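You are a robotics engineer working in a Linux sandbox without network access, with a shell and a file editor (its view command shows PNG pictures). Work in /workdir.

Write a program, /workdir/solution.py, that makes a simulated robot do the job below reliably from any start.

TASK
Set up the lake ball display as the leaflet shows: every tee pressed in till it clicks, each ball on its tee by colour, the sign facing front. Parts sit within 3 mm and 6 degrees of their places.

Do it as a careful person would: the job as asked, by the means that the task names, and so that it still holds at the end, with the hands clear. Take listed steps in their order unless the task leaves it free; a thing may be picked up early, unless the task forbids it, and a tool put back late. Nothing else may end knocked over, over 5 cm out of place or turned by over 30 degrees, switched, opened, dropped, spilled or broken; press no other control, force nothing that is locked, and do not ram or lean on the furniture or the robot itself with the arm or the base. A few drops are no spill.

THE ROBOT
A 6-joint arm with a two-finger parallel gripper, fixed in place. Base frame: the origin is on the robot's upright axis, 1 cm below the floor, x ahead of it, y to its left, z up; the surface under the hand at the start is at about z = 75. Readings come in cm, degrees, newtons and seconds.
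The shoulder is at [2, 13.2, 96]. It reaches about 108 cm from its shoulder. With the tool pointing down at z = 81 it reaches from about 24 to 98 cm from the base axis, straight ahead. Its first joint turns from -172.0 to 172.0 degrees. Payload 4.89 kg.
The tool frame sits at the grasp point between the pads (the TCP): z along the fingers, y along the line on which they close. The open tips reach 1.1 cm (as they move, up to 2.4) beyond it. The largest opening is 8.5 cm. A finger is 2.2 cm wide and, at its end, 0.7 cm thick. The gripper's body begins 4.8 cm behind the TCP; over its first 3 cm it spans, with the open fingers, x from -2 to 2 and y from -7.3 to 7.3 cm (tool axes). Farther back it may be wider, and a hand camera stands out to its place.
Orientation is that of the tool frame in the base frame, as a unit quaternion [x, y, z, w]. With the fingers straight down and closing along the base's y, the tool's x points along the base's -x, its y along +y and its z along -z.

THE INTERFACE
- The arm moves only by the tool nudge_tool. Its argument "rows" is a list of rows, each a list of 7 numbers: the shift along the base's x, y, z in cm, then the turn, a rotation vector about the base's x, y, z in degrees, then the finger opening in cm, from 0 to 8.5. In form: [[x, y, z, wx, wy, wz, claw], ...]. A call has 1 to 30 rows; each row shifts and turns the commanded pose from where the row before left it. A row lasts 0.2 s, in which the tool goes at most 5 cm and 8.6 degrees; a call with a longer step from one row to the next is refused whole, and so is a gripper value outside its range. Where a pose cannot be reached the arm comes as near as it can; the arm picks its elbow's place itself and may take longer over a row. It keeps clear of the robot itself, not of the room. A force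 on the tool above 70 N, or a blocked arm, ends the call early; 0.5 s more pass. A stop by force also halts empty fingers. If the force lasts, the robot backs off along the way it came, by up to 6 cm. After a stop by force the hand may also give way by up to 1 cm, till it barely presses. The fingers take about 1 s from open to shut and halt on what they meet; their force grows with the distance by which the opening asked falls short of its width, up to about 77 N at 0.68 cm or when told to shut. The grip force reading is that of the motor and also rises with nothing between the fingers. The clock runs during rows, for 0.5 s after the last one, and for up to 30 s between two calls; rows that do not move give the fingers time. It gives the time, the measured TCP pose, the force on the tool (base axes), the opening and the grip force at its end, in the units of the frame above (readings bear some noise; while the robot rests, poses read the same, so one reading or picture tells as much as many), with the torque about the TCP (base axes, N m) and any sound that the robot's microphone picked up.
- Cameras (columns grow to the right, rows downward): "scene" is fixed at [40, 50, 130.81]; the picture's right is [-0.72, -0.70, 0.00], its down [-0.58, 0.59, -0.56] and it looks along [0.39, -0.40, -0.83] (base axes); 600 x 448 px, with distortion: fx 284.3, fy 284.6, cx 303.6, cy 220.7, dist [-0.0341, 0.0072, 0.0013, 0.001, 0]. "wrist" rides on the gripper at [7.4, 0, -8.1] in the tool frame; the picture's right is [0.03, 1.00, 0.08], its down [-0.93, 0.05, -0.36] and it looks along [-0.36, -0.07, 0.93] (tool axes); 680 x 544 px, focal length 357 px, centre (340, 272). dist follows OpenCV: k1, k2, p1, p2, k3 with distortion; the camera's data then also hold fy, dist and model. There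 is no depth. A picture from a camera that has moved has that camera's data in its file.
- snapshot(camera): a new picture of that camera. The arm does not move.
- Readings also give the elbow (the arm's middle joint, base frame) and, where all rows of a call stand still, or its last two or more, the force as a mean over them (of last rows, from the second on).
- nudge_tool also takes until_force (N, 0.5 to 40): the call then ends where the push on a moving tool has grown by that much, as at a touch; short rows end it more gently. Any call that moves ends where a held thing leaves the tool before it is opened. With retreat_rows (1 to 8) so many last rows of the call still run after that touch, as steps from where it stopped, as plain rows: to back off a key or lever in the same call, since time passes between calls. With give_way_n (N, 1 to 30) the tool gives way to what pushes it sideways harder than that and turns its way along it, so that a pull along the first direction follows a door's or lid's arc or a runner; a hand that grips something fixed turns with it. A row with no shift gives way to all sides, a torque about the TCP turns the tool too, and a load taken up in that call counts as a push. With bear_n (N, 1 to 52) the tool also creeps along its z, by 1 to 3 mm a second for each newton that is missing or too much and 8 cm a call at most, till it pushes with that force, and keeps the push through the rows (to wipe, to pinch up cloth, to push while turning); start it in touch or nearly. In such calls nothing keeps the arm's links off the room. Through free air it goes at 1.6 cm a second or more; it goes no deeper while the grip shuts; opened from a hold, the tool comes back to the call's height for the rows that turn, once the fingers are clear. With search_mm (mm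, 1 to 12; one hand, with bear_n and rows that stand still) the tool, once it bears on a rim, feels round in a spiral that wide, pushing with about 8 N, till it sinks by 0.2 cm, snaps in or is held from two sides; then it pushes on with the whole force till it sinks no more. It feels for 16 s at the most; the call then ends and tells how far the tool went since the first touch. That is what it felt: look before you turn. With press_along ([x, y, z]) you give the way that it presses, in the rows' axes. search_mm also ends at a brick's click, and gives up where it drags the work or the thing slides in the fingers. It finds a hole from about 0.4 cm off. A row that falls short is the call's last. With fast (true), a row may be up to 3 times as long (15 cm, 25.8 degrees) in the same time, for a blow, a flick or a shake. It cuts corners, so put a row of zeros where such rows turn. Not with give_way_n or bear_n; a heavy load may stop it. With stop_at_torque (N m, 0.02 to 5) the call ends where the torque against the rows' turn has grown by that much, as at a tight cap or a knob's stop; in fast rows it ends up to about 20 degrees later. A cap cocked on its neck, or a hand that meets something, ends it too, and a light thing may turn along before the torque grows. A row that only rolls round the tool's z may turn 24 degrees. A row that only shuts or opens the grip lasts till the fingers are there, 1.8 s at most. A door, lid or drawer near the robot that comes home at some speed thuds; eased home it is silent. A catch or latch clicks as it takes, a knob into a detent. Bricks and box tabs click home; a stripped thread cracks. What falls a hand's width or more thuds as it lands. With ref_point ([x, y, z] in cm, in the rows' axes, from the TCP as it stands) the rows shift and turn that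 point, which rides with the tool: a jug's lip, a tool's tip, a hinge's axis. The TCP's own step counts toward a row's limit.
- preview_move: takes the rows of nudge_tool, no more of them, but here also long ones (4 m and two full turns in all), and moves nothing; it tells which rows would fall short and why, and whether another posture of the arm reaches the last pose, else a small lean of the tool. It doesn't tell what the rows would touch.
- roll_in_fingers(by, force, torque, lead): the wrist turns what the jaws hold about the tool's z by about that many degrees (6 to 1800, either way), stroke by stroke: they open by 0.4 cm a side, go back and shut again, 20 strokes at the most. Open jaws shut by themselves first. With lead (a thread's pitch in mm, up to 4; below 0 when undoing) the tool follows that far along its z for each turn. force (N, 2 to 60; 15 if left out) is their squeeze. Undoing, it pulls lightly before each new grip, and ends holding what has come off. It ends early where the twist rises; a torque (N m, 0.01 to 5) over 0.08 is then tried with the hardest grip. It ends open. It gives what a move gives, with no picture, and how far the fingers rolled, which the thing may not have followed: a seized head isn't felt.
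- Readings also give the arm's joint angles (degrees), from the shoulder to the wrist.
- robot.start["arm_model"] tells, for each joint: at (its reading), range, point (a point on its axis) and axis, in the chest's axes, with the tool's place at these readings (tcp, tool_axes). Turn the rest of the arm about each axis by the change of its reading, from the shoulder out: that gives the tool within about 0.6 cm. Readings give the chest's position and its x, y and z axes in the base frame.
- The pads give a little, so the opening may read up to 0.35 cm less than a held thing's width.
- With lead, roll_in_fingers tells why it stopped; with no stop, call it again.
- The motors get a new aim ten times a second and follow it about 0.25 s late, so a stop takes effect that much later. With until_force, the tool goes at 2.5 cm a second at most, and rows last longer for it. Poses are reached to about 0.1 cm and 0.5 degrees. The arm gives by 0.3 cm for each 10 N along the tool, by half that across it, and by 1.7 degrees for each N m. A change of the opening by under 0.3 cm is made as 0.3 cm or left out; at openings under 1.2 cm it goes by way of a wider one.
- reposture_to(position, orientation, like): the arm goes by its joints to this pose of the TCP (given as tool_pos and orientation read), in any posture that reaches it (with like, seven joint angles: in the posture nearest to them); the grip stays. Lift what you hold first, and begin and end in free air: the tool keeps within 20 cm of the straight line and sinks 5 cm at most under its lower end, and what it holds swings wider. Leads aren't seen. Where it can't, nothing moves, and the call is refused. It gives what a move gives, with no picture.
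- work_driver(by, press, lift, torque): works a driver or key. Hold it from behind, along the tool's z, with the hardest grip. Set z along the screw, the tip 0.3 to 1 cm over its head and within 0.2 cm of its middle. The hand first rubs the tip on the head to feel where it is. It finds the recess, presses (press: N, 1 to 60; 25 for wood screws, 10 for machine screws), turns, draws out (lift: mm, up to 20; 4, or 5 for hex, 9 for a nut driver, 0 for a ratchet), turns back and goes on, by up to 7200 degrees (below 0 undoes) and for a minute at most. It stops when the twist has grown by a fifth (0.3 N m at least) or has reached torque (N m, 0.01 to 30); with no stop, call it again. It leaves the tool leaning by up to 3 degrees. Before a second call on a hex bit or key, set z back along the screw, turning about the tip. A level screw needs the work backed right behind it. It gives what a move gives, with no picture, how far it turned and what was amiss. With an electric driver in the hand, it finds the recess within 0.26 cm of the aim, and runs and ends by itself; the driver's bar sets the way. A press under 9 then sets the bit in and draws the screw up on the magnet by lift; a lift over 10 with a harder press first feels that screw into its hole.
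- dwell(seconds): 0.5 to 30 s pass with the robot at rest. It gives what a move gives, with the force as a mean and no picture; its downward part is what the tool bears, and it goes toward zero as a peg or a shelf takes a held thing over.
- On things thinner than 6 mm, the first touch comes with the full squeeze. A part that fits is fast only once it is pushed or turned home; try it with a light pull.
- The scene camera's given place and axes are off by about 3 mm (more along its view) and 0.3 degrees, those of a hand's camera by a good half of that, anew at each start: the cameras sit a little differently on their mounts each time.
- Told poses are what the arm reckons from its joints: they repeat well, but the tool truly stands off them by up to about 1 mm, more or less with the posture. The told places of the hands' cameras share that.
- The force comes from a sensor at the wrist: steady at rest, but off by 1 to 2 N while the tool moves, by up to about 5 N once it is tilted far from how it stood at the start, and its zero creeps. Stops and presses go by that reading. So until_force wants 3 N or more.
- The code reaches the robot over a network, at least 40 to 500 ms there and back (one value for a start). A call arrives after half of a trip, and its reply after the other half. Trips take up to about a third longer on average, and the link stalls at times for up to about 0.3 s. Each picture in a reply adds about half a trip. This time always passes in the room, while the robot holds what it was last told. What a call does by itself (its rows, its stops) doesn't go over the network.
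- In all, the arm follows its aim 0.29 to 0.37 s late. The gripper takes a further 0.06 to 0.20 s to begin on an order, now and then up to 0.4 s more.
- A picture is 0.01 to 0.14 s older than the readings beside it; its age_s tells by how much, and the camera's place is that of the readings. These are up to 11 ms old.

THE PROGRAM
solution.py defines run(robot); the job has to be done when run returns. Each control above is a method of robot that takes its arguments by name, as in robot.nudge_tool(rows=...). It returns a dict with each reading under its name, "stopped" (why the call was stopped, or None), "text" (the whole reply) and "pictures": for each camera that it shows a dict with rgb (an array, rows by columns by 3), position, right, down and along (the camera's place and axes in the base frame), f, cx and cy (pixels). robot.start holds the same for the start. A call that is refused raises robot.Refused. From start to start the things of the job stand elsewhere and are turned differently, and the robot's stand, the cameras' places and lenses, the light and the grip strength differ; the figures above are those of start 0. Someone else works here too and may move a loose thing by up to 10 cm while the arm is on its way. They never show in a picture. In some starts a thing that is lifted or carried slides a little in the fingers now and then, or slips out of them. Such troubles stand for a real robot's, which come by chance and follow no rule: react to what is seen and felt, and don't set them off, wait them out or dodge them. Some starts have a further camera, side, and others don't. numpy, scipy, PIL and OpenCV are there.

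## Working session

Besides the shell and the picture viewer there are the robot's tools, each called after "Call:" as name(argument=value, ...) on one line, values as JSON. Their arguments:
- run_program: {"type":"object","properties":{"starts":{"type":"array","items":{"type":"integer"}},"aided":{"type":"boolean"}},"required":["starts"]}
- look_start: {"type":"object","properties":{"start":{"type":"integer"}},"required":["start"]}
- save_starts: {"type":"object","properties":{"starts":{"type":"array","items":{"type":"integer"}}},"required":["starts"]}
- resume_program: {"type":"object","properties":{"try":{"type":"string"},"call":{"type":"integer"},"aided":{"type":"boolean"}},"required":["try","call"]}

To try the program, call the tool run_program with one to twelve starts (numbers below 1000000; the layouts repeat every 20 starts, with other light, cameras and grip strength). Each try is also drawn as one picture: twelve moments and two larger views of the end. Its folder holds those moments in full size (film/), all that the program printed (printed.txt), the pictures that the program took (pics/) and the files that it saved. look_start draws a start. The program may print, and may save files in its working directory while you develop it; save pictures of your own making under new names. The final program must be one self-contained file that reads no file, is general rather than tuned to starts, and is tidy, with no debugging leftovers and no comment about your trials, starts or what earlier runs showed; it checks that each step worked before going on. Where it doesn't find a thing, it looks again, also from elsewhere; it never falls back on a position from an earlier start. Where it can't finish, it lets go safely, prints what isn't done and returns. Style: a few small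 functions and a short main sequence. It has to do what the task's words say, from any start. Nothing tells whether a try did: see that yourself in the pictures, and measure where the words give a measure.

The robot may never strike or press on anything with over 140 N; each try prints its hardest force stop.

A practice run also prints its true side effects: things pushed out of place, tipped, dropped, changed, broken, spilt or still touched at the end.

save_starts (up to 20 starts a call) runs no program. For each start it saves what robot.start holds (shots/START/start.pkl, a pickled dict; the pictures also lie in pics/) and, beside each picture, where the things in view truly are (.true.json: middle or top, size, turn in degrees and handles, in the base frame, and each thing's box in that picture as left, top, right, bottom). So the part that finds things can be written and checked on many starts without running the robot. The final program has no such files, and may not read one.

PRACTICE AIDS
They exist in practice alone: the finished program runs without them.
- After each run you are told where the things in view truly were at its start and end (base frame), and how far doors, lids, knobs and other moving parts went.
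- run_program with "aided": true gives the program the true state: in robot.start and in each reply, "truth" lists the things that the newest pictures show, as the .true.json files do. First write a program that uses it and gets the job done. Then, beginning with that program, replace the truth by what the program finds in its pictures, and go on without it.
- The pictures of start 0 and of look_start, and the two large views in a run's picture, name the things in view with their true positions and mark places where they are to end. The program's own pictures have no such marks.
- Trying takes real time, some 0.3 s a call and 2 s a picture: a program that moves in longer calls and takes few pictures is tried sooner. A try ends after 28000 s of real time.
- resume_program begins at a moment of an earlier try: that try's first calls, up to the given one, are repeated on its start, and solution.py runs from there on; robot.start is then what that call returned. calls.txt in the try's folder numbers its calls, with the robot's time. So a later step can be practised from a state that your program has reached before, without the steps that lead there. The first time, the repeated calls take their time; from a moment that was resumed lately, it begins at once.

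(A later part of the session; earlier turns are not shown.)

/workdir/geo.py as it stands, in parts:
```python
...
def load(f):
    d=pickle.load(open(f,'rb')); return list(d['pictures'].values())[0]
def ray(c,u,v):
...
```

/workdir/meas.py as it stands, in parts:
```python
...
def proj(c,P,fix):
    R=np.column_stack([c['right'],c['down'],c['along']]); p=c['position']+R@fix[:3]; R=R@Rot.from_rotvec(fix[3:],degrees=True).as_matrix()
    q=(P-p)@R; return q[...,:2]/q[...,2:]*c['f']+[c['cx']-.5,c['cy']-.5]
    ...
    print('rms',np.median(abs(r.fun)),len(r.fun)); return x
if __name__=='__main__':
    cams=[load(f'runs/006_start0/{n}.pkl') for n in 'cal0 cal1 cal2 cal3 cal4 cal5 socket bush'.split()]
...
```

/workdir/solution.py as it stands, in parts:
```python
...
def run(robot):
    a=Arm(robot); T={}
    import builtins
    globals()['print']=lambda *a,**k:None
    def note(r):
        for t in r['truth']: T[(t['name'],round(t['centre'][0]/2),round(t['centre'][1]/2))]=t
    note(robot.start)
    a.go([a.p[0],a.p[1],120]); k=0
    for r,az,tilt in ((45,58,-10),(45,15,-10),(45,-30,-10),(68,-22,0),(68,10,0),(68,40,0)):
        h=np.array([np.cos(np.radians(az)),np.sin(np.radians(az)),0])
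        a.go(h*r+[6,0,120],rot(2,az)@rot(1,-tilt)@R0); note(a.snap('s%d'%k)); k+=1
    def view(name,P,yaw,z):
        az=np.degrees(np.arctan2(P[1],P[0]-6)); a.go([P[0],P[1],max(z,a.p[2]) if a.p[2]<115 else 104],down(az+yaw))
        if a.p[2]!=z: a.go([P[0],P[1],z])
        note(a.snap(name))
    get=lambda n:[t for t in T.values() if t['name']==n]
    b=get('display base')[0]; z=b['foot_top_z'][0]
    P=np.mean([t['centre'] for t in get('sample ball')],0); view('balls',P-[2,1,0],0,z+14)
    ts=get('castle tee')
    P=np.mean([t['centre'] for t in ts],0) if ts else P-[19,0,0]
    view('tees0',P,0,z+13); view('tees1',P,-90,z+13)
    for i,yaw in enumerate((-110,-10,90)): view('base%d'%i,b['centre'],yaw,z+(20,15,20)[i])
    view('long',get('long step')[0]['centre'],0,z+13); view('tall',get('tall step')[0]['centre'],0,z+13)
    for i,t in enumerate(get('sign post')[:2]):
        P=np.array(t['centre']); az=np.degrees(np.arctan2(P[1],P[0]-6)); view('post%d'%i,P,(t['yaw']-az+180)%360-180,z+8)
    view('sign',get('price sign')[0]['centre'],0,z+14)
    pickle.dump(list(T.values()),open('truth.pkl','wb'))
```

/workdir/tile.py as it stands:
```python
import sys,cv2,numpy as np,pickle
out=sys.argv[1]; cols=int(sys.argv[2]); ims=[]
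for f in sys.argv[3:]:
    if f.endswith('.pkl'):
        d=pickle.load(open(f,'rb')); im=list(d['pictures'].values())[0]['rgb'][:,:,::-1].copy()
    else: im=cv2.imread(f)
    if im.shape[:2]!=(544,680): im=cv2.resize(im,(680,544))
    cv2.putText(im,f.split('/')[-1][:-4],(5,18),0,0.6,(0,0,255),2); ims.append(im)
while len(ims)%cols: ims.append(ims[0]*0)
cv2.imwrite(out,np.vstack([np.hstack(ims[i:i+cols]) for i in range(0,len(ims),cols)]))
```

Call:
run_program(starts=[103,104,109,111,113,112], aided=true)

```text
start 103: the program ran to its end; ended at 52 s after 40 calls; force stops 0; side effects: none; picture: runs/008_start103/film.png
truly, at the start (base frame, cm): display base middle [64.5, 18.9, 76.7], turned -11.0 degrees; long step middle [82.7, -0.6, 75.9], turned 55.0 degrees; tall step middle [68.7, -5.9, 76.9], turned -65.0 degrees; sample ball middle [58.3, 52.1, 77.6], turned -50.0 degrees; sample ball middle [67.1, 50.3, 77.6], turned -30.0 degrees; sample ball middle [65.6, 41.5, 77.6], turned -11.0 degrees; sample ball middle [62.0, 46.8, 77.6], turned 20.0 degrees; sample ball middle [70.7, 45.1, 77.6], turned 46.0 degrees; sample ball middle [63.4, 55.6, 77.6], turned 69.0 degrees; sign post middle [78.7, -16.4, 75.6], turned -70.0 degrees; sign post middle [81.9, -24.6, 75.6], turned -84.0 degrees; price sign middle [54.8, -10.2, 76.2], turned 49.0 degrees; castle tee middle [40.9, 44.9, 77.2], turned 116.0 degrees; castle tee middle [43.1, 41.5, 77.2], turned -39.0 degrees; castle tee middle [45.3, 38.1, 77.2], turned 32.0 degrees; castle tee middle [44.4, 47.2, 77.2], turned 110.0 degrees
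truly, at the end (base frame, cm): display base middle [64.5, 18.9, 76.7], turned -11.0 degrees; long step middle [82.7, -0.6, 75.9], turned 55.0 degrees; tall step middle [68.7, -5.9, 76.9], turned -65.0 degrees; sample ball middle [58.3, 52.1, 77.6], turned -50.0 degrees; sample ball middle [67.1, 50.3, 77.6], turned -30.0 degrees; sample ball middle [65.6, 41.5, 77.6], turned -11.0 degrees; sample ball middle [62.0, 46.8, 77.6], turned 20.0 degrees; sample ball middle [70.7, 45.1, 77.6], turned 46.0 degrees; sample ball middle [63.4, 55.6, 77.6], turned 69.0 degrees; sign post middle [78.7, -16.4, 75.6], turned -70.0 degrees; sign post middle [81.9, -24.6, 75.6], turned -84.0 degrees; price sign middle [54.8, -10.2, 76.2], turned 49.0 degrees; castle tee middle [40.9, 44.9, 77.2], turned 116.0 degrees; castle tee middle [43.1, 41.5, 77.2], turned -39.0 degrees; castle tee middle [45.3, 38.1, 77.2], turned 32.0 degrees; castle tee middle [44.4, 47.2, 77.2], turned 110.0 degrees

start 104: the program ran to its end; ended at 68 s after 40 calls; force stops 0; side effects: none; picture: runs/008_start104/film.png
truly, at the start (base frame, cm): display base middle [54.6, 24.7, 76.1], turned 21.0 degrees; long step middle [83.8, -1.2, 75.3], turned -178.0 degrees; tall step middle [75.5, 20.1, 76.4], turned 96.0 degrees; sample ball middle [64.5, 60.2, 76.9], turned -73.0 degrees; sample ball middle [72.4, 55.5, 76.9], turned -50.0 degrees; sample ball middle [67.9, 47.5, 76.9], turned -26.0 degrees; sample ball middle [66.2, 53.8, 76.9], turned 0.0 degrees; sample ball middle [74.1, 49.2, 76.9], turned 23.0 degrees; sample ball middle [70.8, 61.8, 76.9], turned 52.0 degrees; sign post middle [71.3, -13.5, 75.1], turned -80.0 degrees; sign post middle [75.3, -19.4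, 75.1], turned -89.0 degrees; price sign middle [49.8, -10.5, 75.7], turned 76.0 degrees; castle tee middle [40.1, 50.9, 76.6], turned 48.0 degrees; castle tee middle [38.6, 45.8, 76.6], turned 44.0 degrees; castle tee middle [41.2, 43.2, 76.6], turned -82.0 degrees; castle tee middle [44.1, 51.5, 76.6], turned -44.0 degrees
truly, at the end (base frame, cm): display base middle [54.6, 24.7, 76.1], turned 21.0 degrees; long step middle [83.8, -1.2, 75.3], turned -178.0 degrees; tall step middle [75.5, 20.1, 76.4], turned 96.0 degrees; sample ball middle [64.5, 60.2, 76.9], turned -73.0 degrees; sample ball middle [72.4, 55.5, 76.9], turned -50.0 degrees; sample ball middle [67.9, 47.5, 76.9], turned -26.0 degrees; sample ball middle [66.2, 53.8, 76.9], turned 0.0 degrees; sample ball middle [74.1, 49.2, 76.9], turned 23.0 degrees; sample ball middle [70.8, 61.8, 76.9], turned 52.0 degrees; sign post middle [71.3, -13.5, 75.1], turned -80.0 degrees; sign post middle [75.3, -19.4, 75.1], turned -89.0 degrees; price sign middle [49.8, -10.5, 75.7], turned 76.0 degrees; castle tee middle [40.1, 50.9, 76.6], turned 48.0 degrees; castle tee middle [38.6, 45.8, 76.6], turned 44.0 degrees; castle tee middle [41.2, 43.2, 76.6], turned -82.0 degrees; castle tee middle [44.1, 51.5, 76.6], turned -44.0 degrees

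start 109: the program ran to its end; ended at 56 s after 40 calls; force stops 0; side effects: none; picture: runs/008_start109/film.png
truly, at the start (base frame, cm): display base middle [72.6, 19.1, 75.7], turned -17.0 degrees; long step middle [69.1, -9.3, 74.9], turned -102.0 degrees; tall step middle [82.1, -13.0, 76.0], turned 24.0 degrees; sample ball middle [77.7, 50.6, 76.7], turned -98.0 degrees; sample ball middle [83.0, 43.2, 76.7], turned -73.0 degrees; sample ball middle [75.9, 37.7, 76.7], turned -50.0 degrees; sample ball middle [76.8, 44.1, 76.7], turned -23.0 degrees; sample ball middle [82.0, 36.7, 76.7], turned 2.0 degrees; sample ball middle [83.9, 49.7, 76.7], turned 26.0 degrees; sign post middle [57.5, -18.0, 74.6], turned -112.0 degrees; sign post middle [58.2, -25.9, 74.6], turned -104.0 degrees; price sign middle [51.3, 0.1, 75.3], turned 66.0 degrees; castle tee middle [64.2, 51.1, 76.2], turned 124.0 degrees; castle tee middle [62.6, 44.7, 76.2], turned -72.0 degrees; castle tee middle [60.6, 41.1, 76.2], turned -167.0 degrees; castle tee middle [68.3, 46.3, 76.2], turned -118.0 degrees
truly, at the end (base frame, cm): display base middle [72.6, 19.1, 75.7], turned -17.0 degrees; long step middle [69.1, -9.3, 74.9], turned -102.0 degrees; tall step middle [82.1, -13.0, 76.0], turned 24.0 degrees; sample ball middle [77.7, 50.6, 76.7], turned -98.0 degrees; sample ball middle [83.0, 43.2, 76.7], turned -73.0 degrees; sample ball middle [75.9, 37.7, 76.7], turned -50.0 degrees; sample ball middle [76.8, 44.1, 76.7], turned -23.0 degrees; sample ball middle [82.0, 36.7, 76.7], turned 2.0 degrees; sample ball middle [83.9, 49.7, 76.7], turned 26.0 degrees; sign post middle [57.5, -18.0, 74.6], turned -112.0 degrees; sign post middle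 [58.2, -25.9, 74.6], turned -104.0 degrees; price sign middle [51.3, 0.1, 75.3], turned 66.0 degrees; castle tee middle [64.2, 51.1, 76.2], turned 124.0 degrees; castle tee middle [62.6, 44.7, 76.2], turned -72.0 degrees; castle tee middle [60.6, 41.1, 76.2], turned -167.0 degrees; castle tee middle [68.3, 46.3, 76.2], turned -118.0 degrees

start 111: the program ran to its end; ended at 58 s after 40 calls; force stops 0; side effects: none; picture: runs/008_start111/film.png
truly, at the start (base frame, cm): display base middle [63.5, 8.7, 76.3], turned -144.0 degrees; long step middle [72.9, -18.9, 75.5], turned -88.0 degrees; tall step middle [62.9, -22.6, 76.6], turned 101.0 degrees; sample ball middle [67.9, 42.5, 77.3], turned -75.0 degrees; sample ball middle [76.0, 37.9, 77.3], turned -50.0 degrees; sample ball middle [71.4, 29.8, 77.3], turned -25.0 degrees; sample ball middle [69.7, 36.2, 77.3], turned 0.0 degrees; sample ball middle [77.8, 31.5, 77.3], turned 25.0 degrees; sample ball middle [74.3, 44.3, 77.3], turned 50.0 degrees; sign post middle [73.4, -35.7, 75.2], turned -110.0 degrees; sign post middle [67.1, -42.1, 75.2], turned -116.0 degrees; price sign middle [52.2, -21.6, 75.9], turned -106.0 degrees; castle tee middle [54.4, 35.4, 76.8], turned 164.0 degrees; castle tee middle [48.6, 38.0, 75.0], turned 178.0 degrees; castle tee middle [54.3, 27.2, 76.8], turned -91.0 degrees; castle tee middle [58.7, 35.3, 76.8], turned -97.0 degrees
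truly, at the end (base frame, cm): display base middle [63.5, 8.7, 76.3], turned -144.0 degrees; long step middle [72.9, -18.9, 75.5], turned -88.0 degrees; tall step middle [62.9, -22.6, 76.6], turned 101.0 degrees; sample ball middle [67.9, 42.5, 77.3], turned -75.0 degrees; sample ball middle [76.0, 37.9, 77.3], turned -50.0 degrees; sample ball middle [71.4, 29.8, 77.3], turned -25.0 degrees; sample ball middle [69.7, 36.2, 77.3], turned 0.0 degrees; sample ball middle [77.8, 31.5, 77.3], turned 25.0 degrees; sample ball middle [74.3, 44.3, 77.3], turned 50.0 degrees; sign post middle [73.4, -35.7, 75.2], turned -110.0 degrees; sign post middle [67.1, -42.1, 75.2], turned -116.0 degrees; price sign middle [52.2, -21.6, 75.9], turned -106.0 degrees; castle tee middle [54.4, 35.4, 76.8], turned 164.0 degrees; castle tee middle [48.6, 38.0, 75.0], turned 178.0 degrees; castle tee middle [54.3, 27.2, 76.8], turned -91.0 degrees; castle tee middle [58.7, 35.3, 76.8], turned -97.0 degrees

start 113: the program ran to its end; ended at 71 s after 40 calls; force stops 0; side effects: none; picture: runs/008_start113/film.png
truly, at the start (base frame, cm): display base middle [61.3, 19.8, 75.1], turned 176.0 degrees; long step middle [76.3, -29.9, 74.2], turned 157.0 degrees; tall step middle [67.0, -4.0, 75.3], turned 109.0 degrees; sample ball middle [61.4, 56.2, 76.0], turned -94.0 degrees; sample ball middle [67.6, 49.5, 76.0], turned -68.0 degrees; sample ball middle [60.8, 43.4, 76.0], turned -42.0 degrees; sample ball middle [61.1, 49.8, 76.0], turned -18.0 degrees; sample ball middle [67.3, 43.0, 76.0], turned 8.0 degrees; sample ball middle [67.9, 55.9, 76.0], turned 32.0 degrees; sign post middle [66.8, -11.2, 74.0], turned -72.0 degrees; sign post middle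 [74.8, -16.6, 74.0], turned -97.0 degrees; price sign middle [53.6, -9.7, 74.6], turned -70.0 degrees; castle tee middle [44.9, 52.2, 73.8], turned -127.0 degrees; castle tee middle [40.6, 42.5, 75.5], turned -172.0 degrees; castle tee middle [41.0, 38.5, 75.5], turned 96.0 degrees; castle tee middle [44.5, 46.8, 75.5], turned 2.0 degrees
truly, at the end (base frame, cm): display base middle [61.3, 19.8, 75.1], turned 176.0 degrees; long step middle [76.3, -29.9, 74.2], turned 157.0 degrees; tall step middle [67.0, -4.0, 75.3], turned 109.0 degrees; sample ball middle [61.4, 56.2, 76.0], turned -94.0 degrees; sample ball middle [67.6, 49.5, 76.0], turned -68.0 degrees; sample ball middle [60.8, 43.4, 76.0], turned -42.0 degrees; sample ball middle [61.1, 49.8, 76.0], turned -18.0 degrees; sample ball middle [67.3, 43.0, 76.0], turned 8.0 degrees; sample ball middle [67.9, 55.9, 76.0], turned 32.0 degrees; sign post middle [66.8, -11.2, 74.0], turned -72.0 degrees; sign post middle [74.8, -16.6, 74.0], turned -97.0 degrees; price sign middle [53.6, -9.7, 74.6], turned -70.0 degrees; castle tee middle [44.9, 52.2, 73.8], turned -127.0 degrees; castle tee middle [40.6, 42.5, 75.5], turned -172.0 degrees; castle tee middle [41.0, 38.5, 75.5], turned 96.0 degrees; castle tee middle [44.5, 46.8, 75.5], turned 2.0 degrees

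start 112: the program ran to its end; ended at 61 s after 40 calls; force stops 0; side effects: none; picture: runs/008_start112/film.png
truly, at the start (base frame, cm): display base middle [54.5, -2.2, 76.5], turned -74.0 degrees; long step middle [73.8, 6.2, 75.7], turned 99.0 degrees; tall step middle [36.8, -7.0, 76.7], turned 48.0 degrees; sample ball middle [60.0, 31.1, 77.3], turned -90.0 degrees; sample ball middle [65.8, 24.1, 77.3], turned -70.0 degrees; sample ball middle [58.8, 18.2, 77.3], turned -51.0 degrees; sample ball middle [59.4, 24.7, 77.3], turned -21.0 degrees; sample ball middle [65.2, 17.6, 77.3], turned 4.0 degrees; sample ball middle [66.4, 30.5, 77.3], turned 30.0 degrees; sign post middle [67.7, -28.3, 75.4], turned -129.0 degrees; sign post middle [39.8, -42.3, 75.4], turned -128.0 degrees; price sign middle [37.6, -25.1, 76.1], turned -15.0 degrees; castle tee middle [40.0, 32.8, 76.9], turned 20.0 degrees; castle tee middle [38.2, 29.4, 76.9], turned 26.0 degrees; castle tee middle [36.4, 25.9, 76.9], turned 53.0 degrees; castle tee middle [43.6, 31.0, 76.9], turned 175.0 degrees
truly, at the end (base frame, cm): display base middle [54.5, -2.2, 76.5], turned -74.0 degrees; long step middle [73.8, 6.2, 75.7], turned 99.0 degrees; tall step middle [36.8, -7.0, 76.7], turned 48.0 degrees; sample ball middle [60.0, 31.1, 77.3], turned -90.0 degrees; sample ball middle [65.8, 24.1, 77.3], turned -70.0 degrees; sample ball middle [58.8, 18.2, 77.3], turned -51.0 degrees; sample ball middle [59.4, 24.7, 77.3], turned -21.0 degrees; sample ball middle [65.2, 17.6, 77.3], turned 4.0 degrees; sample ball middle [66.4, 30.5, 77.3], turned 30.0 degrees; sign post middle [67.7, -28.3, 75.4], turned -129.0 degrees; sign post middle [39.8, -42.3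, 75.4], turned -128.0 degrees; price sign middle [37.6, -25.1, 76.1], turned -15.0 degrees; sign rest middle [37.7, -25.5, 75.2], turned -44.0 degrees
truly, parts that move: cash box lid turns from 0 (shut) to 105 (open) degrees: -0 at the start, -0 to -0 on the way, -0 at the end
```

```bash
cd /workdir; R=$(ls -d runs/*start103); python3 tile.py v/a.png 4 $R/{s0,s1,s2,s3,s4,s5,balls,tees0,base0,post0,post1,sign}.pkl; python3 -c "
import cv2;a=cv2.imread('v/a.png');cv2.imwrite('v/a.png',cv2.resize(a,None,fx=.7,fy=.7,interpolation=cv2.INTER_AREA))"; df -h . | tail -1
```

```text
/dev/vda        252G  1.8G   80G   3% /
```

View /workdir/v/a.png

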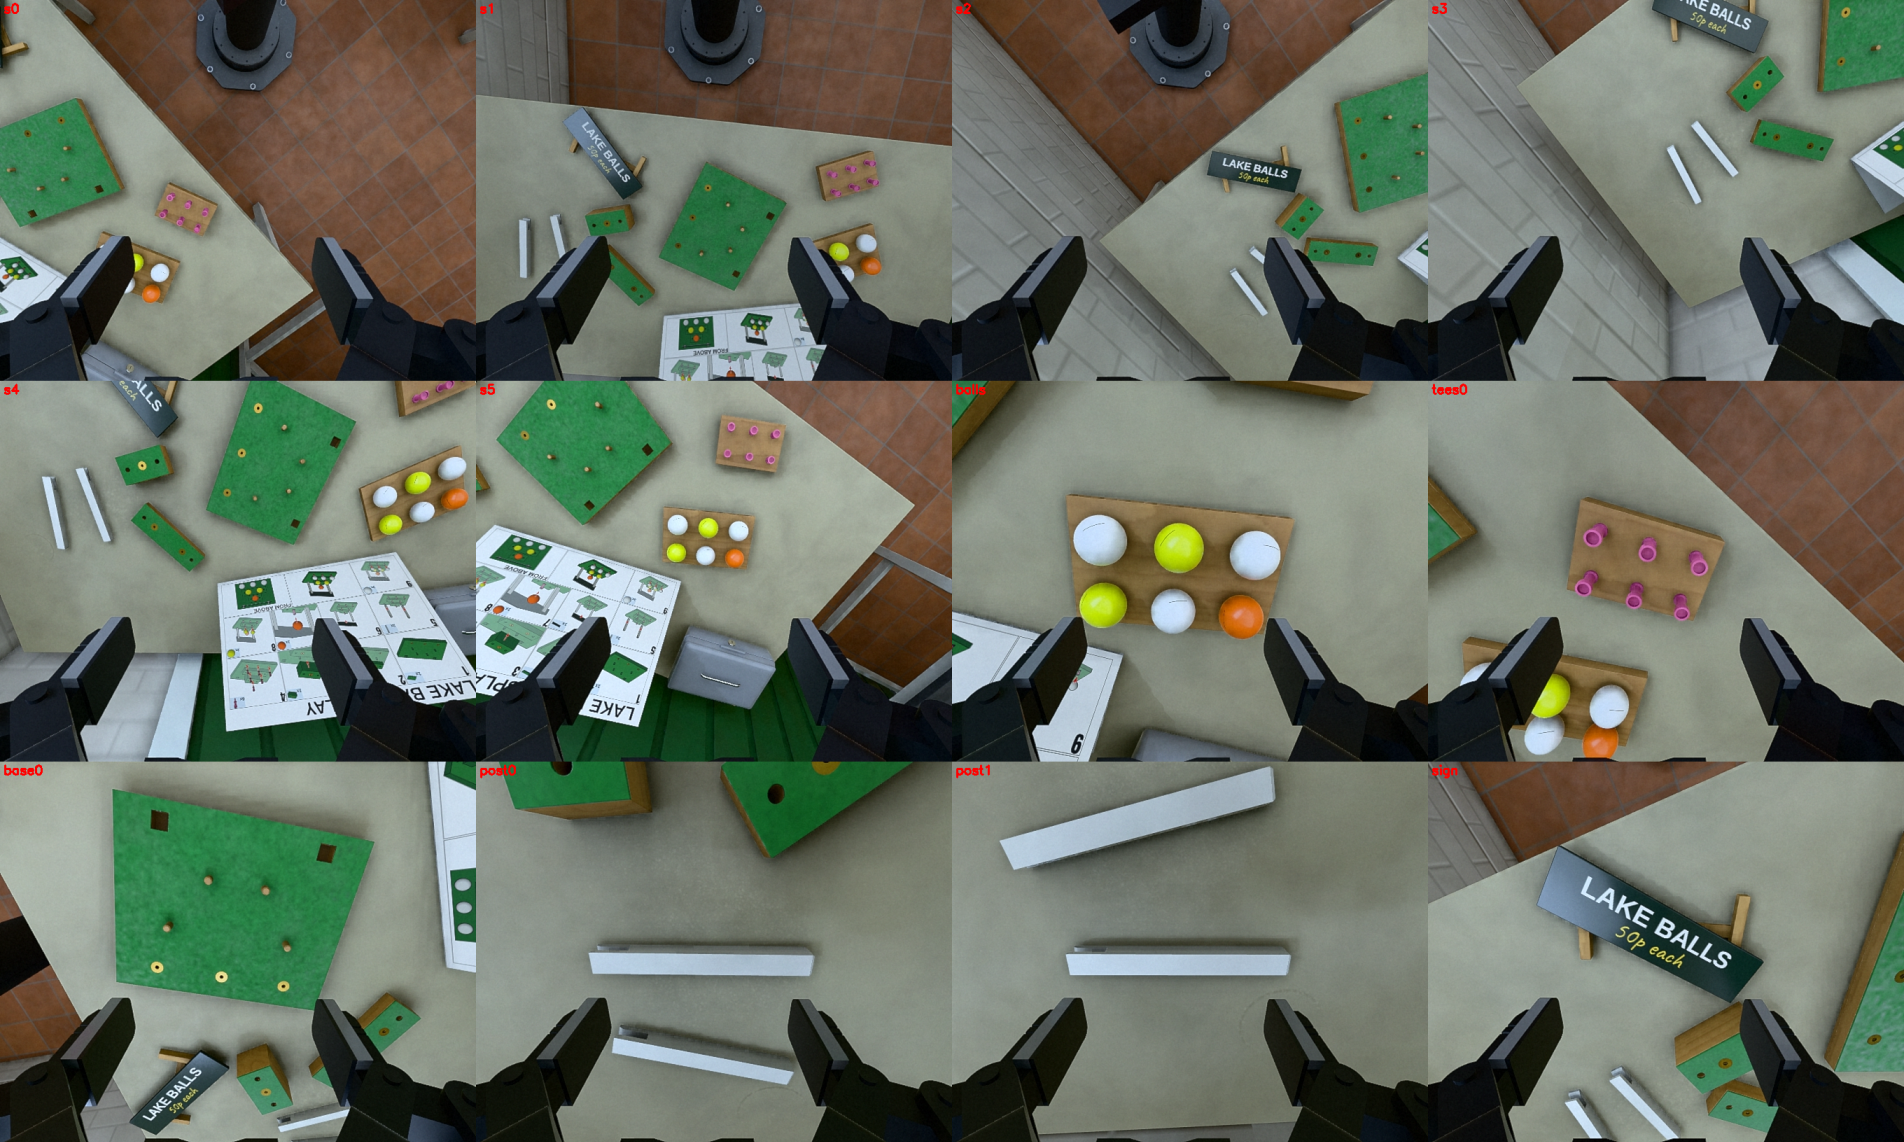

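```bash
cd /workdir; mkdir -p src; cat > src/1_geometry.py <<'E'
"""Sets up the lake ball display in the leaflet's order: steps, tees, posts, sign, balls.

Parts are found in pictures of the wrist camera and measured by matching their outlines.
Grips and paths are chosen with a model of the arm. Lengths are in cm, angles in degrees,
and a pose is a 4 x 4 matrix.
"""
from itertools import product

import cv2
import numpy as np
from numpy.linalg import inv, norm
from scipy.spatial.transform import Rotation

X, Y, Z = np.eye(3)

# The kit at full size; its true scale is measured on the base. A part's frame lies in the
# middle of its box, and the display's front is at -y.
SIZES = {
    "base": (26, 21, 2.3),
    "long step": (17, 5.2, 2.2),
    "tall step": (9, 5.2, 4.4),
    "tee": (1.3, 1.3, 4.1),
    "post": (1.6, 1.6, 15.5),
    "sign": (21, 0.6, 5.6),
    "ball": (4.27, 4.27, 4.27),
}
BUSHES = {
    "tall step": [(0, 0)],
    "long step": [(-4, 0), (4, 0)],
    "base": [(-8, -7.5), (0, -7.5), (8, -7.5)],
}
DOWEL_HOLES = {"tall step": [(-3, 0), (3, 0)], "long step": [(-6.8, 0), (6.8, 0)], "base": []}
STEP_ROWS = {"long step": -1.8, "tall step": 4.0}
SOCKETS = [(-8.5, 8.6), (8.5, 8.6)]
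BUSH_RADIUS, DOWEL_HOLE_RADIUS, SOCKET_WIDTH = 0.75, 0.43, 1.66
# How far each part slides into or onto what holds it.
ENGAGEMENT = {"long step": 1.6, "tall step": 1.6, "tee": 1.5, "post": 1.8, "sign": 2.5, "ball": 0.06}
# Height and radius along a tee, from its point to the rim of its cup.
TEE_PROFILE = np.array([(-2.05, 0.08), (-1.55, 0.24), (-0.56, 0.24), (-0.55, 0.6), (-0.25, 0.6),
                        (-0.24, 0.4), (0.95, 0.4), (1.65, 0.65), (2.05, 0.65)])

# The leaflet's card, and on it the middle and size of the plan "from above".
LEAFLET_SIZE, LEAFLET_SLOPE = (42, 29.7, 0.6), 62
PLAN_MIDDLE, PLAN_SIZE = (12.65, -10.4), (8.5, 6.87)


class Setback(Exception):
    """A step did not go as planned."""


def unit(vectors):
    return vectors / np.maximum(norm(vectors, axis=-1, keepdims=True), 1e-9)


def wrap(angle, low=-180):
    return (angle - low) % 360 + low


def shift(x, y, z):
    pose = np.eye(4)
    pose[:3, 3] = x, y, z
    return pose


def turn(vector):
    """The pose, or poses, turned by a rotation vector."""
    vector = np.asarray(vector, float)
    pose = np.tile(np.eye(4), vector.shape[:-1] + (1, 1))
    pose[..., :3, :3] = Rotation.from_rotvec(vector, degrees=True).as_matrix()
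    return pose


def twist(change):
    return shift(*change[:3]) @ turn(change[3:6])


def zoom(scale):
    return np.diag([scale, scale, scale, 1.0])


def frame(origin, z_axis, x_hint):
    """The pose with this z axis whose x axis is nearest to the hint."""
    z_axis = unit(z_axis)
    y_axis = unit(np.cross(z_axis, x_hint))
    pose = shift(*origin)
    pose[:3, :3] = np.column_stack([np.cross(y_axis, z_axis), y_axis, z_axis])
    return pose


def apply(pose, points):
    return np.asarray(points) @ np.swapaxes(pose[..., :3, :3], -1, -2) + pose[..., None, :3, 3]


def turn_between(start, end):
    return Rotation.from_matrix(end[:3, :3] @ start[:3, :3].T).as_rotvec(degrees=True)


def heading(angle):
    return np.array([np.cos(np.radians(angle)), np.sin(np.radians(angle)), 0])


def bearing(vector):
    return np.degrees(np.arctan2(vector[1], vector[0]))


def lattice(xs, ys, zs):
    return np.array(list(product(xs, ys, zs)), float)


class Thing:
    """A box in the room, with corners that may be rounded."""

    def __init__(self, kind, pose, scale=1.0, size=None, colour=None):
        self.kind, self.pose, self.scale, self.colour = kind, pose, scale, colour
        self.size = np.array(SIZES[kind] if size is None else size, float)

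    @property
    def middle(self):
        return self.pose[:3, 3]

    @property
    def half(self):
        return self.size * self.scale / 2

    def points(self, full_size_points):
        return apply(self.pose @ zoom(self.scale), full_size_points)

    def corners(self):
        return self.points(lattice(*[(-side / 2, side / 2) for side in self.size]))

    def distance(self, points):
        rounding = self.half[0] * {"ball": 1, "tee": 0.7}.get(self.kind, 0)
        over = np.abs((points - self.middle) @ self.pose[:3, :3]) - self.half + rounding
        return norm(np.maximum(over, 0), axis=-1) + np.minimum(over.max(-1), 0) - rounding

    def spheres(self):
        """Rows of x, y, z and radius that fill the thing, in its own frame."""
        radius = self.half[0] if self.kind == "ball" else min(self.half.min(), 1.0)
        middles = lattice(*[np.linspace(-side, side, int(np.ceil(1.6 * side)) + 1)
                            for side in self.half - radius])
        return np.column_stack([middles, np.full(len(middles), radius)])


def seats(kind):
    """Where the middles of the parts of a kind belong, in the frame of the full-size base."""
    deck = SIZES["base"][2] / 2
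    if kind in STEP_ROWS:
        return np.array([(0, STEP_ROWS[kind], deck + SIZES[kind][2] / 2)])
    if kind == "tee":
        rims = [(seats(holder)[0] if holder in STEP_ROWS else np.zeros(3)) + (x, y, SIZES[holder][2] / 2)
                for holder in BUSHES for x, y in BUSHES[holder]]
    elif kind == "post":
        rims = [(x, y, deck) for x, y in SOCKETS]
    elif kind == "sign":
        rims = [seats("post").mean(0) + Z * SIZES["post"][2] / 2]
    else:
        rims = seats("tee") + Z * SIZES["tee"][2] / 2
    return np.array(rims) + Z * (SIZES[kind][2] / 2 - ENGAGEMENT[kind])


E
cat > src/2_vision.py <<'E'
# ---------------------------------------------------------------- pictures

def finger_tip(gap):
    """How far the finger tips reach beyond the TCP at an opening."""
    return np.sqrt(5.75 ** 2 - (gap / 2 - 0.57) ** 2) - 3.3


def camera_pose(picture):
    return frame(picture["position"], np.array(picture["along"]), picture["right"])


class View:
    """A picture of the wrist camera, with the pixels that the fingers leave free."""

    def __init__(self, picture, mount_error, tool, gap):
        self.focal = np.array([picture["f"], picture.get("fy", picture["f"])])
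        self.centre = np.array([picture["cx"], picture["cy"]]) - 0.5
        rgb = np.asarray(picture["rgb"], np.float32)
        if "dist" in picture:
            lens = np.diag([*self.focal, 1.0])
            lens[:2, 2] = self.centre
            rgb = cv2.undistort(rgb, lens, np.array(picture["dist"], float))
        self.rgb = cv2.GaussianBlur(rgb, (0, 0), 0.7)
        self.pose = camera_pose(picture) @ mount_error
        self.tool = tool
        self.free = np.ones(rgb.shape[:2], np.float32)
        inner, tip = gap / 2, finger_tip(gap)
        pad = lattice((-1.15, 1.15), (inner, inner + 1.3), (tip + 0.1, tip - 4))
        links = np.vstack([lattice((-2, 2), (inner, inner + 3.4), [tip - 3.7]),
                           lattice((-2, 2), (inner / 2, 7.5), [-5.5])])
        for block, side in product((pad, links), (-1, 1)):
            self.cover(apply(tool, block * (1, side, 1)))

    @property
    def eye(self):
        return self.pose[:3, 3]

    def pixels(self, local):
        return local[..., :2] / np.maximum(local[..., 2:], 0.3) * self.focal + self.centre

    def project(self, points):
        return self.pixels((points - self.eye) @ self.pose[:3, :3])

    def rays(self, pixels):
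        flat = (np.asarray(pixels) - self.centre) / self.focal
        return unit(flat @ self.pose[:3, :2].T + self.pose[:3, 2])

    def cast(self, pixels, height):
        rays = self.rays(pixels)
        return self.eye + rays * (height - self.eye[2]) / np.minimum(rays[..., 2:], -1e-3)

    def cover(self, corners):
        """Leaves out the pixels in which a body with these corners lies."""
        hull = cv2.convexHull(self.project(corners).round().astype(np.int32))
        cv2.fillConvexPoly(self.free, hull, 0)

    def sees(self, points):
        return sample(self.free, self.project(points)) > 0.99

    def colours(self, points):
        return sample(self.rgb, self.project(points))


def sample(image, pixels):
    grid = np.asarray(pixels, np.float32)
    values = cv2.remap(image, grid if grid.ndim == 3 else grid.reshape(1, -1, 2), None, cv2.INTER_LINEAR)
    return values.reshape(grid.shape[:-1] + image.shape[2:])


def ramp(value, low, high):
    return np.clip((value - low) / (high - low), 0, 1)


def likeness(rgb, colour, table=(200, 195, 165)):
    """How well pixels fit a colour, from 0 to 1. Pale and dark ones are told against the table's."""
    red, green, blue = np.moveaxis(np.log(rgb + 8), -1, 0)
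    table_red, table_green, table_blue = np.log(np.array(table, np.float32) + 8)
    cool = blue - red - (table_blue - table_red)
    felt = ramp(green - red, 0.2, 0.4) * ramp(green - blue, 0.1, 0.25) * ramp(green - table_green, -1.3, -1)
    if colour == "green":
        return felt
    if colour == "pink":
        return ramp(red - green, 0.25, 0.45) * ramp(blue - green, -0.05, 0.2)
    if colour == "yellow":
        return ramp(green - blue, 0.6, 0.9) * ramp(abs(red - green), 0.25, 0.15)
    if colour == "orange":
        return ramp(red - green, 0.45, 0.6) * ramp(green - blue, 0.2, 0.4) * ramp(red - table_red, -0.4, -0.2)
    if colour == "wood":
        return ramp(cool, -0.2, -0.4) * ramp(red - green, 0.08, 0.16)
    if colour == "white":
        return ramp(cool, 0, 0.15) * ramp(blue - table_blue, -0.2, 0.1) * ramp(abs(red - green), 0.3, 0.2)
    return ramp(cool, 0.03, 0.2) * (1 - felt)


def table_colour(view, height):
    points = lattice(np.arange(32, 90, 1.0), np.arange(-45, 65, 1.0), [height])
    rgb = view.colours(points)
    plain = view.sees(points) & (rgb.min(1) > 0.55 * rgb.max(1)) & (rgb.max(1) > 70)
    return np.median(rgb[plain], axis=0) if plain.sum() > 30 else np.percentile(view.rgb, 70, axis=(0, 1))


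def blob_middles(mask, least_area):
    _, _, stats, middles = cv2.connectedComponentsWithStats(mask.astype(np.uint8))
    return middles[1:][stats[1:, cv2.CC_STAT_AREA] >= least_area]


# ---------------------------------------------------------------- outlines

def straight_edge(start, end, outward):
    """Rows of a point on an edge, the edge's direction there and the way out of the part."""
    count = int(np.clip(2.5 * norm(end - start), 7, 36))
    return np.array([(point, unit(end - start), outward)
                     for point in np.linspace(start, end, count + 2)[1:-1]])


def square_edge(middle, first, second, sense=1):
    return np.vstack([straight_edge(middle + out - along, middle + out + along, sense * unit(out))
                      for out, along in ((first, second), (-first, second), (second, first), (-second, first))])


def round_edge(middle, radius, axis=Z, sense=1, count=16):
    spokes = np.array([heading(angle) for angle in np.arange(count) * 360 / count])
    spokes = spokes @ frame(middle, axis, np.eye(3)[np.abs(axis).argmin()])[:3, :3].T
    return np.stack([middle + radius * spokes, np.cross(axis, spokes), sense * spokes], axis=1)


def felt_outline(kind, half):
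    top = half[2]
    edges = [square_edge(Z * top, X * half[0], Y * half[1])]
    edges += [round_edge((x, y, top), BUSH_RADIUS, sense=-1) for x, y in BUSHES[kind]]
    edges += [round_edge((x, y, top), DOWEL_HOLE_RADIUS, sense=-1) for x, y in DOWEL_HOLES[kind]]
    if kind == "base":
        edges += [square_edge(np.array([x, y, top]), X * SOCKET_WIDTH / 2, Y * SOCKET_WIDTH / 2, -1)
                  for x, y in SOCKETS]
    return np.vstack(edges)


def box_outline(half, eye):
    """The edges between a face that the eye sees and one that it does not."""
    arms, edges = np.diag(half), []
    for (i, j, k), first, second in product(((0, 1, 2), (1, 2, 0), (2, 0, 1)), (-1, 1), (-1, 1)):
        if (first * eye[i] > half[i]) != (second * eye[j] > half[j]):
            middle = first * arms[i] + second * arms[j]
            edges.append(straight_edge(middle - arms[k], middle + arms[k], unit(middle)))
    return np.vstack(edges)


def post_outline(half, eye):
    """The long face that is turned most to the eye."""
    facing, across = (X, Y) if abs(eye[0]) > abs(eye[1]) else (Y, X)
    return square_edge(facing * np.sign(eye @ facing) * half[0], across * half[0], Z * half[2])


def tee_outline(eye, with_pin):
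    """The points of a stack of rings that no other ring hides."""
    heights = np.arange(-205 if with_pin else -55, 206, 10) / 100
    radii = np.interp(heights, *TEE_PROFILE.T)
    toward = unit(eye)
    side = unit(np.cross(Z, toward + 1e-6 * X))
    up, depth = np.cross(toward, side), np.cross(Z, side) * np.copysign(1, toward[2])
    squash = max(abs(toward[2]), 0.3)
    rings, angles = np.array(list(product(range(len(heights)), range(0, 360, 15)))).T
    across, along = np.cos(np.radians(angles)), np.sin(np.radians(angles))
    u, v = radii[rings] * across, heights[rings] * up[2] + radii[rings] * along * squash
    shown = (np.hypot(u[:, None], (v[:, None] - heights * up[2]) / squash) > radii - 0.004).all(1)
    points = np.outer(heights[rings], Z) + np.outer(u, side) + np.outer(radii[rings] * along, depth)
    outward = unit(np.outer(across, side) + np.outer(along / squash, up))
    return np.stack([points, np.cross(toward, outward), outward], axis=1)[shown]


def outline(thing, eye, held):
    """The edges by which a thing is measured, for an eye given in its full-size frame."""
    half = thing.size / 2
    if thing.kind in BUSHES:
        return felt_outline(thing.kind, half)
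    if thing.kind == "tee":
        return tee_outline(eye, with_pin=held or thing.pose[2, 2] < 0.7)
    if thing.kind == "ball":
        share = (half[0] / norm(eye)) ** 2
        return round_edge(eye * share, half[0] * np.sqrt(1 - share), unit(eye), count=60)
    if thing.kind == "post":
        return post_outline(half, eye)
    if thing.kind == "leaflet":
        return square_edge(np.array([*PLAN_MIDDLE, 0]), X * PLAN_SIZE[0] / 2, Y * PLAN_SIZE[1] / 2)
    return box_outline(half, eye)


# The mix of red, green and blue that falls off at a thing's edge; for the others any change counts.
EDGE_MIX = {"base": (-1, 1, 0), "long step": (-1, 1, 0), "tall step": (-1, 1, 0), "tee": (0.5, -1, 0.5),
            "sign": (-0.9, 0, 0.55), "leaflet": (-0.6, 0, 0)}
EDGE_STEP, FAINTEST_EDGE = 0.25, 6


def edge_profiles(thing, view, local, span, held):
    """The outline's visible points, their pixels and normals, and the contrast along each normal."""
    points, directions, outward = np.moveaxis(outline(thing, inv(local)[:3, 3], held), 1, 0)
    pixels = view.pixels(apply(local, points))
    normals = unit(view.pixels(apply(local, points + 0.01 * directions)) - pixels)[:, ::-1] * (1, -1)
    away = view.pixels(apply(local, points + 0.01 * outward)) - pixels
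    normals *= np.sign((away * normals).sum(1, keepdims=True))
    offsets = np.arange(-span - 1, span + 1.01, EDGE_STEP)
    lines = pixels[:, None] + normals[:, None] * offsets[:, None]
    rgb = sample(view.rgb, lines)
    free = sample(np.ones_like(view.free) if held else view.free, lines) > 0.99
    lag = round(2 / EDGE_STEP)
    change, free = rgb[:, :-lag] - rgb[:, lag:], free[:, :-lag] & free[:, lag:]
    contrast = change @ EDGE_MIX[thing.kind] if thing.kind in EDGE_MIX else 0.6 * norm(change, axis=2)
    seen = free[:, free.shape[1] // 2]
    return points[seen], pixels[seen], normals[seen], (contrast * free)[seen]


def common_offsets(normals, contrast, span):
    """How far along each normal the best shift of the whole outline leads."""
    steps = np.arange(-span, span + 0.1, 1.0)
    shifts = lattice(steps, steps, [0])[:, :2]
    shifts = shifts[norm(shifts, axis=1) <= span]
    offsets = shifts @ normals.T
    votes = np.sqrt(contrast.clip(0, 50))[np.arange(len(normals)), ((offsets + span) / EDGE_STEP).round().astype(int)]
    return offsets[(votes.mean(1) * (1 - 0.1 * norm(shifts, axis=1) / span)).argmax()]


def find_edges(thing, view, local, window, reach, held):
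    """Outline points with the pixel and normal of the edge found for each, and how many were in view."""
    span = window + min(round(reach * view.focal[0] / norm(local[:3, 3])), 40)
    points, pixels, normals, contrast = edge_profiles(thing, view, local, span, held)
    if not len(points):
        return points, pixels, normals, 0
    offsets = np.arange(contrast.shape[1]) * EDGE_STEP - span
    expected = common_offsets(normals, contrast, span) if reach else np.zeros(len(points))
    apart = np.abs(offsets - expected[:, None])
    peaks = offsets[(contrast * (apart <= window) * (1 - 0.2 * (apart / window) ** 2)).argmax(1)]
    near = contrast * (np.abs(offsets - peaks[:, None]) <= 1.5)
    crest = (near - 0.75 * near.max(1, keepdims=True)).clip(0)
    found = (near.max(1) > FAINTEST_EDGE) & (np.abs(peaks - expected) < window - 0.1)
    places = (crest @ offsets)[found] / crest.sum(1)[found]
    return points[found], pixels[found] + normals[found] * places[:, None], normals[found], len(points)


def match_outline(thing, views, placement, spread, reach, held=False):
    """Finds the change, of about the given spread, for which placement(change, view) lays the
    thing's outline on the edges in the views. Also gives the share of the outline that fits."""
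    spread = np.append(spread, 0.3)  # the last unknown is how far blur moves every edge outward
    scaled, identity = np.zeros(len(spread)), np.eye(len(spread))

    def misses(guess):
        change = guess * spread
        return change[-1] + np.concatenate([
            ((view.pixels(apply(placement(change, view), points)) - pixels) * normals).sum(1)
            for view, (points, pixels, normals, _) in zip(views, edges)])

    for window, search in ((5, reach), (5, 0), (4, 0), (3, 0), (3, 0)):
        edges = [find_edges(thing, view, placement(scaled * spread, view), window, search, held) for view in views]
        for tolerance in (8, 3, 1.5) if search else (1.5, 0.7):
            miss = misses(scaled)
            slopes = np.column_stack([(misses(scaled + 0.01 * step) - miss) / 0.01 for step in identity])
            weighted = slopes.T / (1 + (miss / tolerance) ** 2) ** 2
            scaled -= np.linalg.solve(weighted @ slopes + identity, weighted @ miss + scaled)
    in_view = sum(edge[3] for edge in edges)
    return (scaled * spread)[:-1], (np.abs(misses(scaled)) < 1.2).sum() / max(in_view, 25)


def measure(thing, views, spread, reach, axes=None, held=False):
    """The pose that fits the views best, and how well. The spread is along and about the axes."""
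    axes = shift(*thing.middle) if axes is None else axes
    inner = inv(axes) @ thing.pose
    change, quality = match_outline(
        thing, views, lambda change, view: inv(view.pose) @ axes @ twist(change) @ inner @ zoom(thing.scale),
        spread, reach, held)
    return axes @ twist(change) @ inner, quality


def calibrate(base, views):
    """Corrects the base's pose and scale, and gives the error of the camera's mount."""
    def placement(change, view):
        return inv(view.pose @ twist(change[7:13])) @ base.pose @ twist(change) @ zoom(base.scale + change[6])

    change, quality = match_outline(base, views, placement, [1, 1, 1, 0, 0, 3, 0.04] + [0.25] * 6, 1.5)
    if quality < 0.6:
        raise Setback("the base does not show clearly")
    base.pose, base.scale = base.pose @ twist(change), base.scale + change[6]
    return twist(change[7:13])


# ---------------------------------------------------------------- finding things

CELL, MAP_CELLS, MAP_MIDDLE = 0.25, 600, np.array([58, 10])
ON_TABLE = (1, 1, 0.02, 0, 0, 8)


def map_points(cells, height):
    flat = (np.asarray(cells) - MAP_CELLS / 2) * CELL + MAP_MIDDLE
    return np.concatenate([flat, np.full(flat.shape[:-1] + (1,), height)], axis=-1)


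def colour_map(views, colour, height):
    """A map of the work area that tells where the views show a colour at this height."""
    points = map_points(np.dstack(np.meshgrid(np.arange(MAP_CELLS), np.arange(MAP_CELLS))), height)
    total, weights = 0, 0.01
    for view in views:
        pixels = view.project(points)
        weight = (sample(view.free, pixels) > 0.99) * unit(points - view.eye)[..., 2] ** 4
        total = total + weight * sample(likeness(view.rgb, colour, table_colour(view, height)), pixels)
        weights = weights + weight
    return (total / weights).astype(np.float32)


def patch_scores(chart, length, width):
    """How well a patch that lies along the map's rows is filled and stands out at each cell."""
    def mean(x, y, size_x, size_y):
        blurred = cv2.blur(chart, (int(size_x / CELL) | 1, int(size_y / CELL) | 1))
        return np.roll(blurred, (round(y / CELL), round(x / CELL)), axis=(0, 1))

    inside = np.min([mean(third * length / 3, 0, length / 3 - 0.2, width - 0.4) for third in (-1, 0, 1)], axis=0)
    around = [mean(0, side * (width / 2 + 0.9), length, 0.6) for side in (-1, 1)]
    around += [mean(side * (length / 2 + 0.9), 0, 0.6, width) for side in (-1, 1)]
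    return inside - (np.mean(around, axis=0) + np.max(around, axis=0)) / 2


def find_patches(views, colour, height, length, width):
    """Poses of the patches of a colour and size, best first, with x along their length."""
    chart = colour_map(views, colour, height)
    best, angles = np.zeros_like(chart), np.zeros_like(chart)
    for angle in range(0, 180, 3) if length > width else [0]:
        spin = cv2.getRotationMatrix2D((MAP_CELLS / 2, MAP_CELLS / 2), angle, 1)
        scores = patch_scores(cv2.warpAffine(chart, spin, chart.shape), length, width)
        scores = cv2.warpAffine(cv2.blur(scores, (3, 3)), cv2.invertAffineTransform(spin), chart.shape)
        angles[scores > best] = angle
        best = np.maximum(best, scores)
    poses = []
    while best.max() > 0.25 and len(poses) < 10:
        row, column = np.unravel_index(best.argmax(), best.shape)
        poses.append(shift(*map_points((column, row), height)) @ turn(Z * angles[row, column]))
        taken = ((float(column), float(row)), ((length + 2) / CELL, (width + 2) / CELL), float(angles[row, column]))
        cv2.fillConvexPoly(best, cv2.boxPoints(taken).astype(np.int32), 0)
    return poses


def clearest(views, point, count=3):
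    """The views that look most steeply down on a point."""
    return sorted((view for view in views if view.sees(point)), key=lambda view: unit(point - view.eye)[2])[:count]


def mean_likeness(views, points, colour):
    values = np.concatenate([likeness(view.colours(points), colour)[view.sees(points)] for view in views])
    return values.sum() / max(len(values), 1)


def find_base(views, table):
    scale = 0.96
    length, width, thickness = np.array(SIZES["base"]) * scale
    for pose in find_patches(views, "green", table + thickness, length, width):
        near, matches = clearest(views, pose[:3, 3], 4), []
        for way in (0, 180) if len(near) > 1 else ():
            base = Thing("base", pose @ shift(0, 0, -thickness / 2) @ turn(Z * way), scale)
            for _ in range(2):
                change, quality = match_outline(
                    base, near, lambda change, view: inv(view.pose) @ base.pose @ twist(change) @ zoom(base.scale + change[6]),
                    (1, 1, 1, 0, 0, 4, 0.04), 1.5)
                base.pose, base.scale = base.pose @ twist(change), base.scale + change[6]
            holes = base.points([(x, y, base.size[2] / 2) for x, y in BUSHES["base"] + SOCKETS])
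            matches.append((quality - mean_likeness(near, holes, "green"), base))
        if matches and max(score for score, _ in matches) > 0.2:
            return max(matches, key=lambda match: match[0])[1]
    raise Setback("the base is not to be seen")


def plan_points(leaflet, points):
    """Where points of the display are drawn in the leaflet's plan."""
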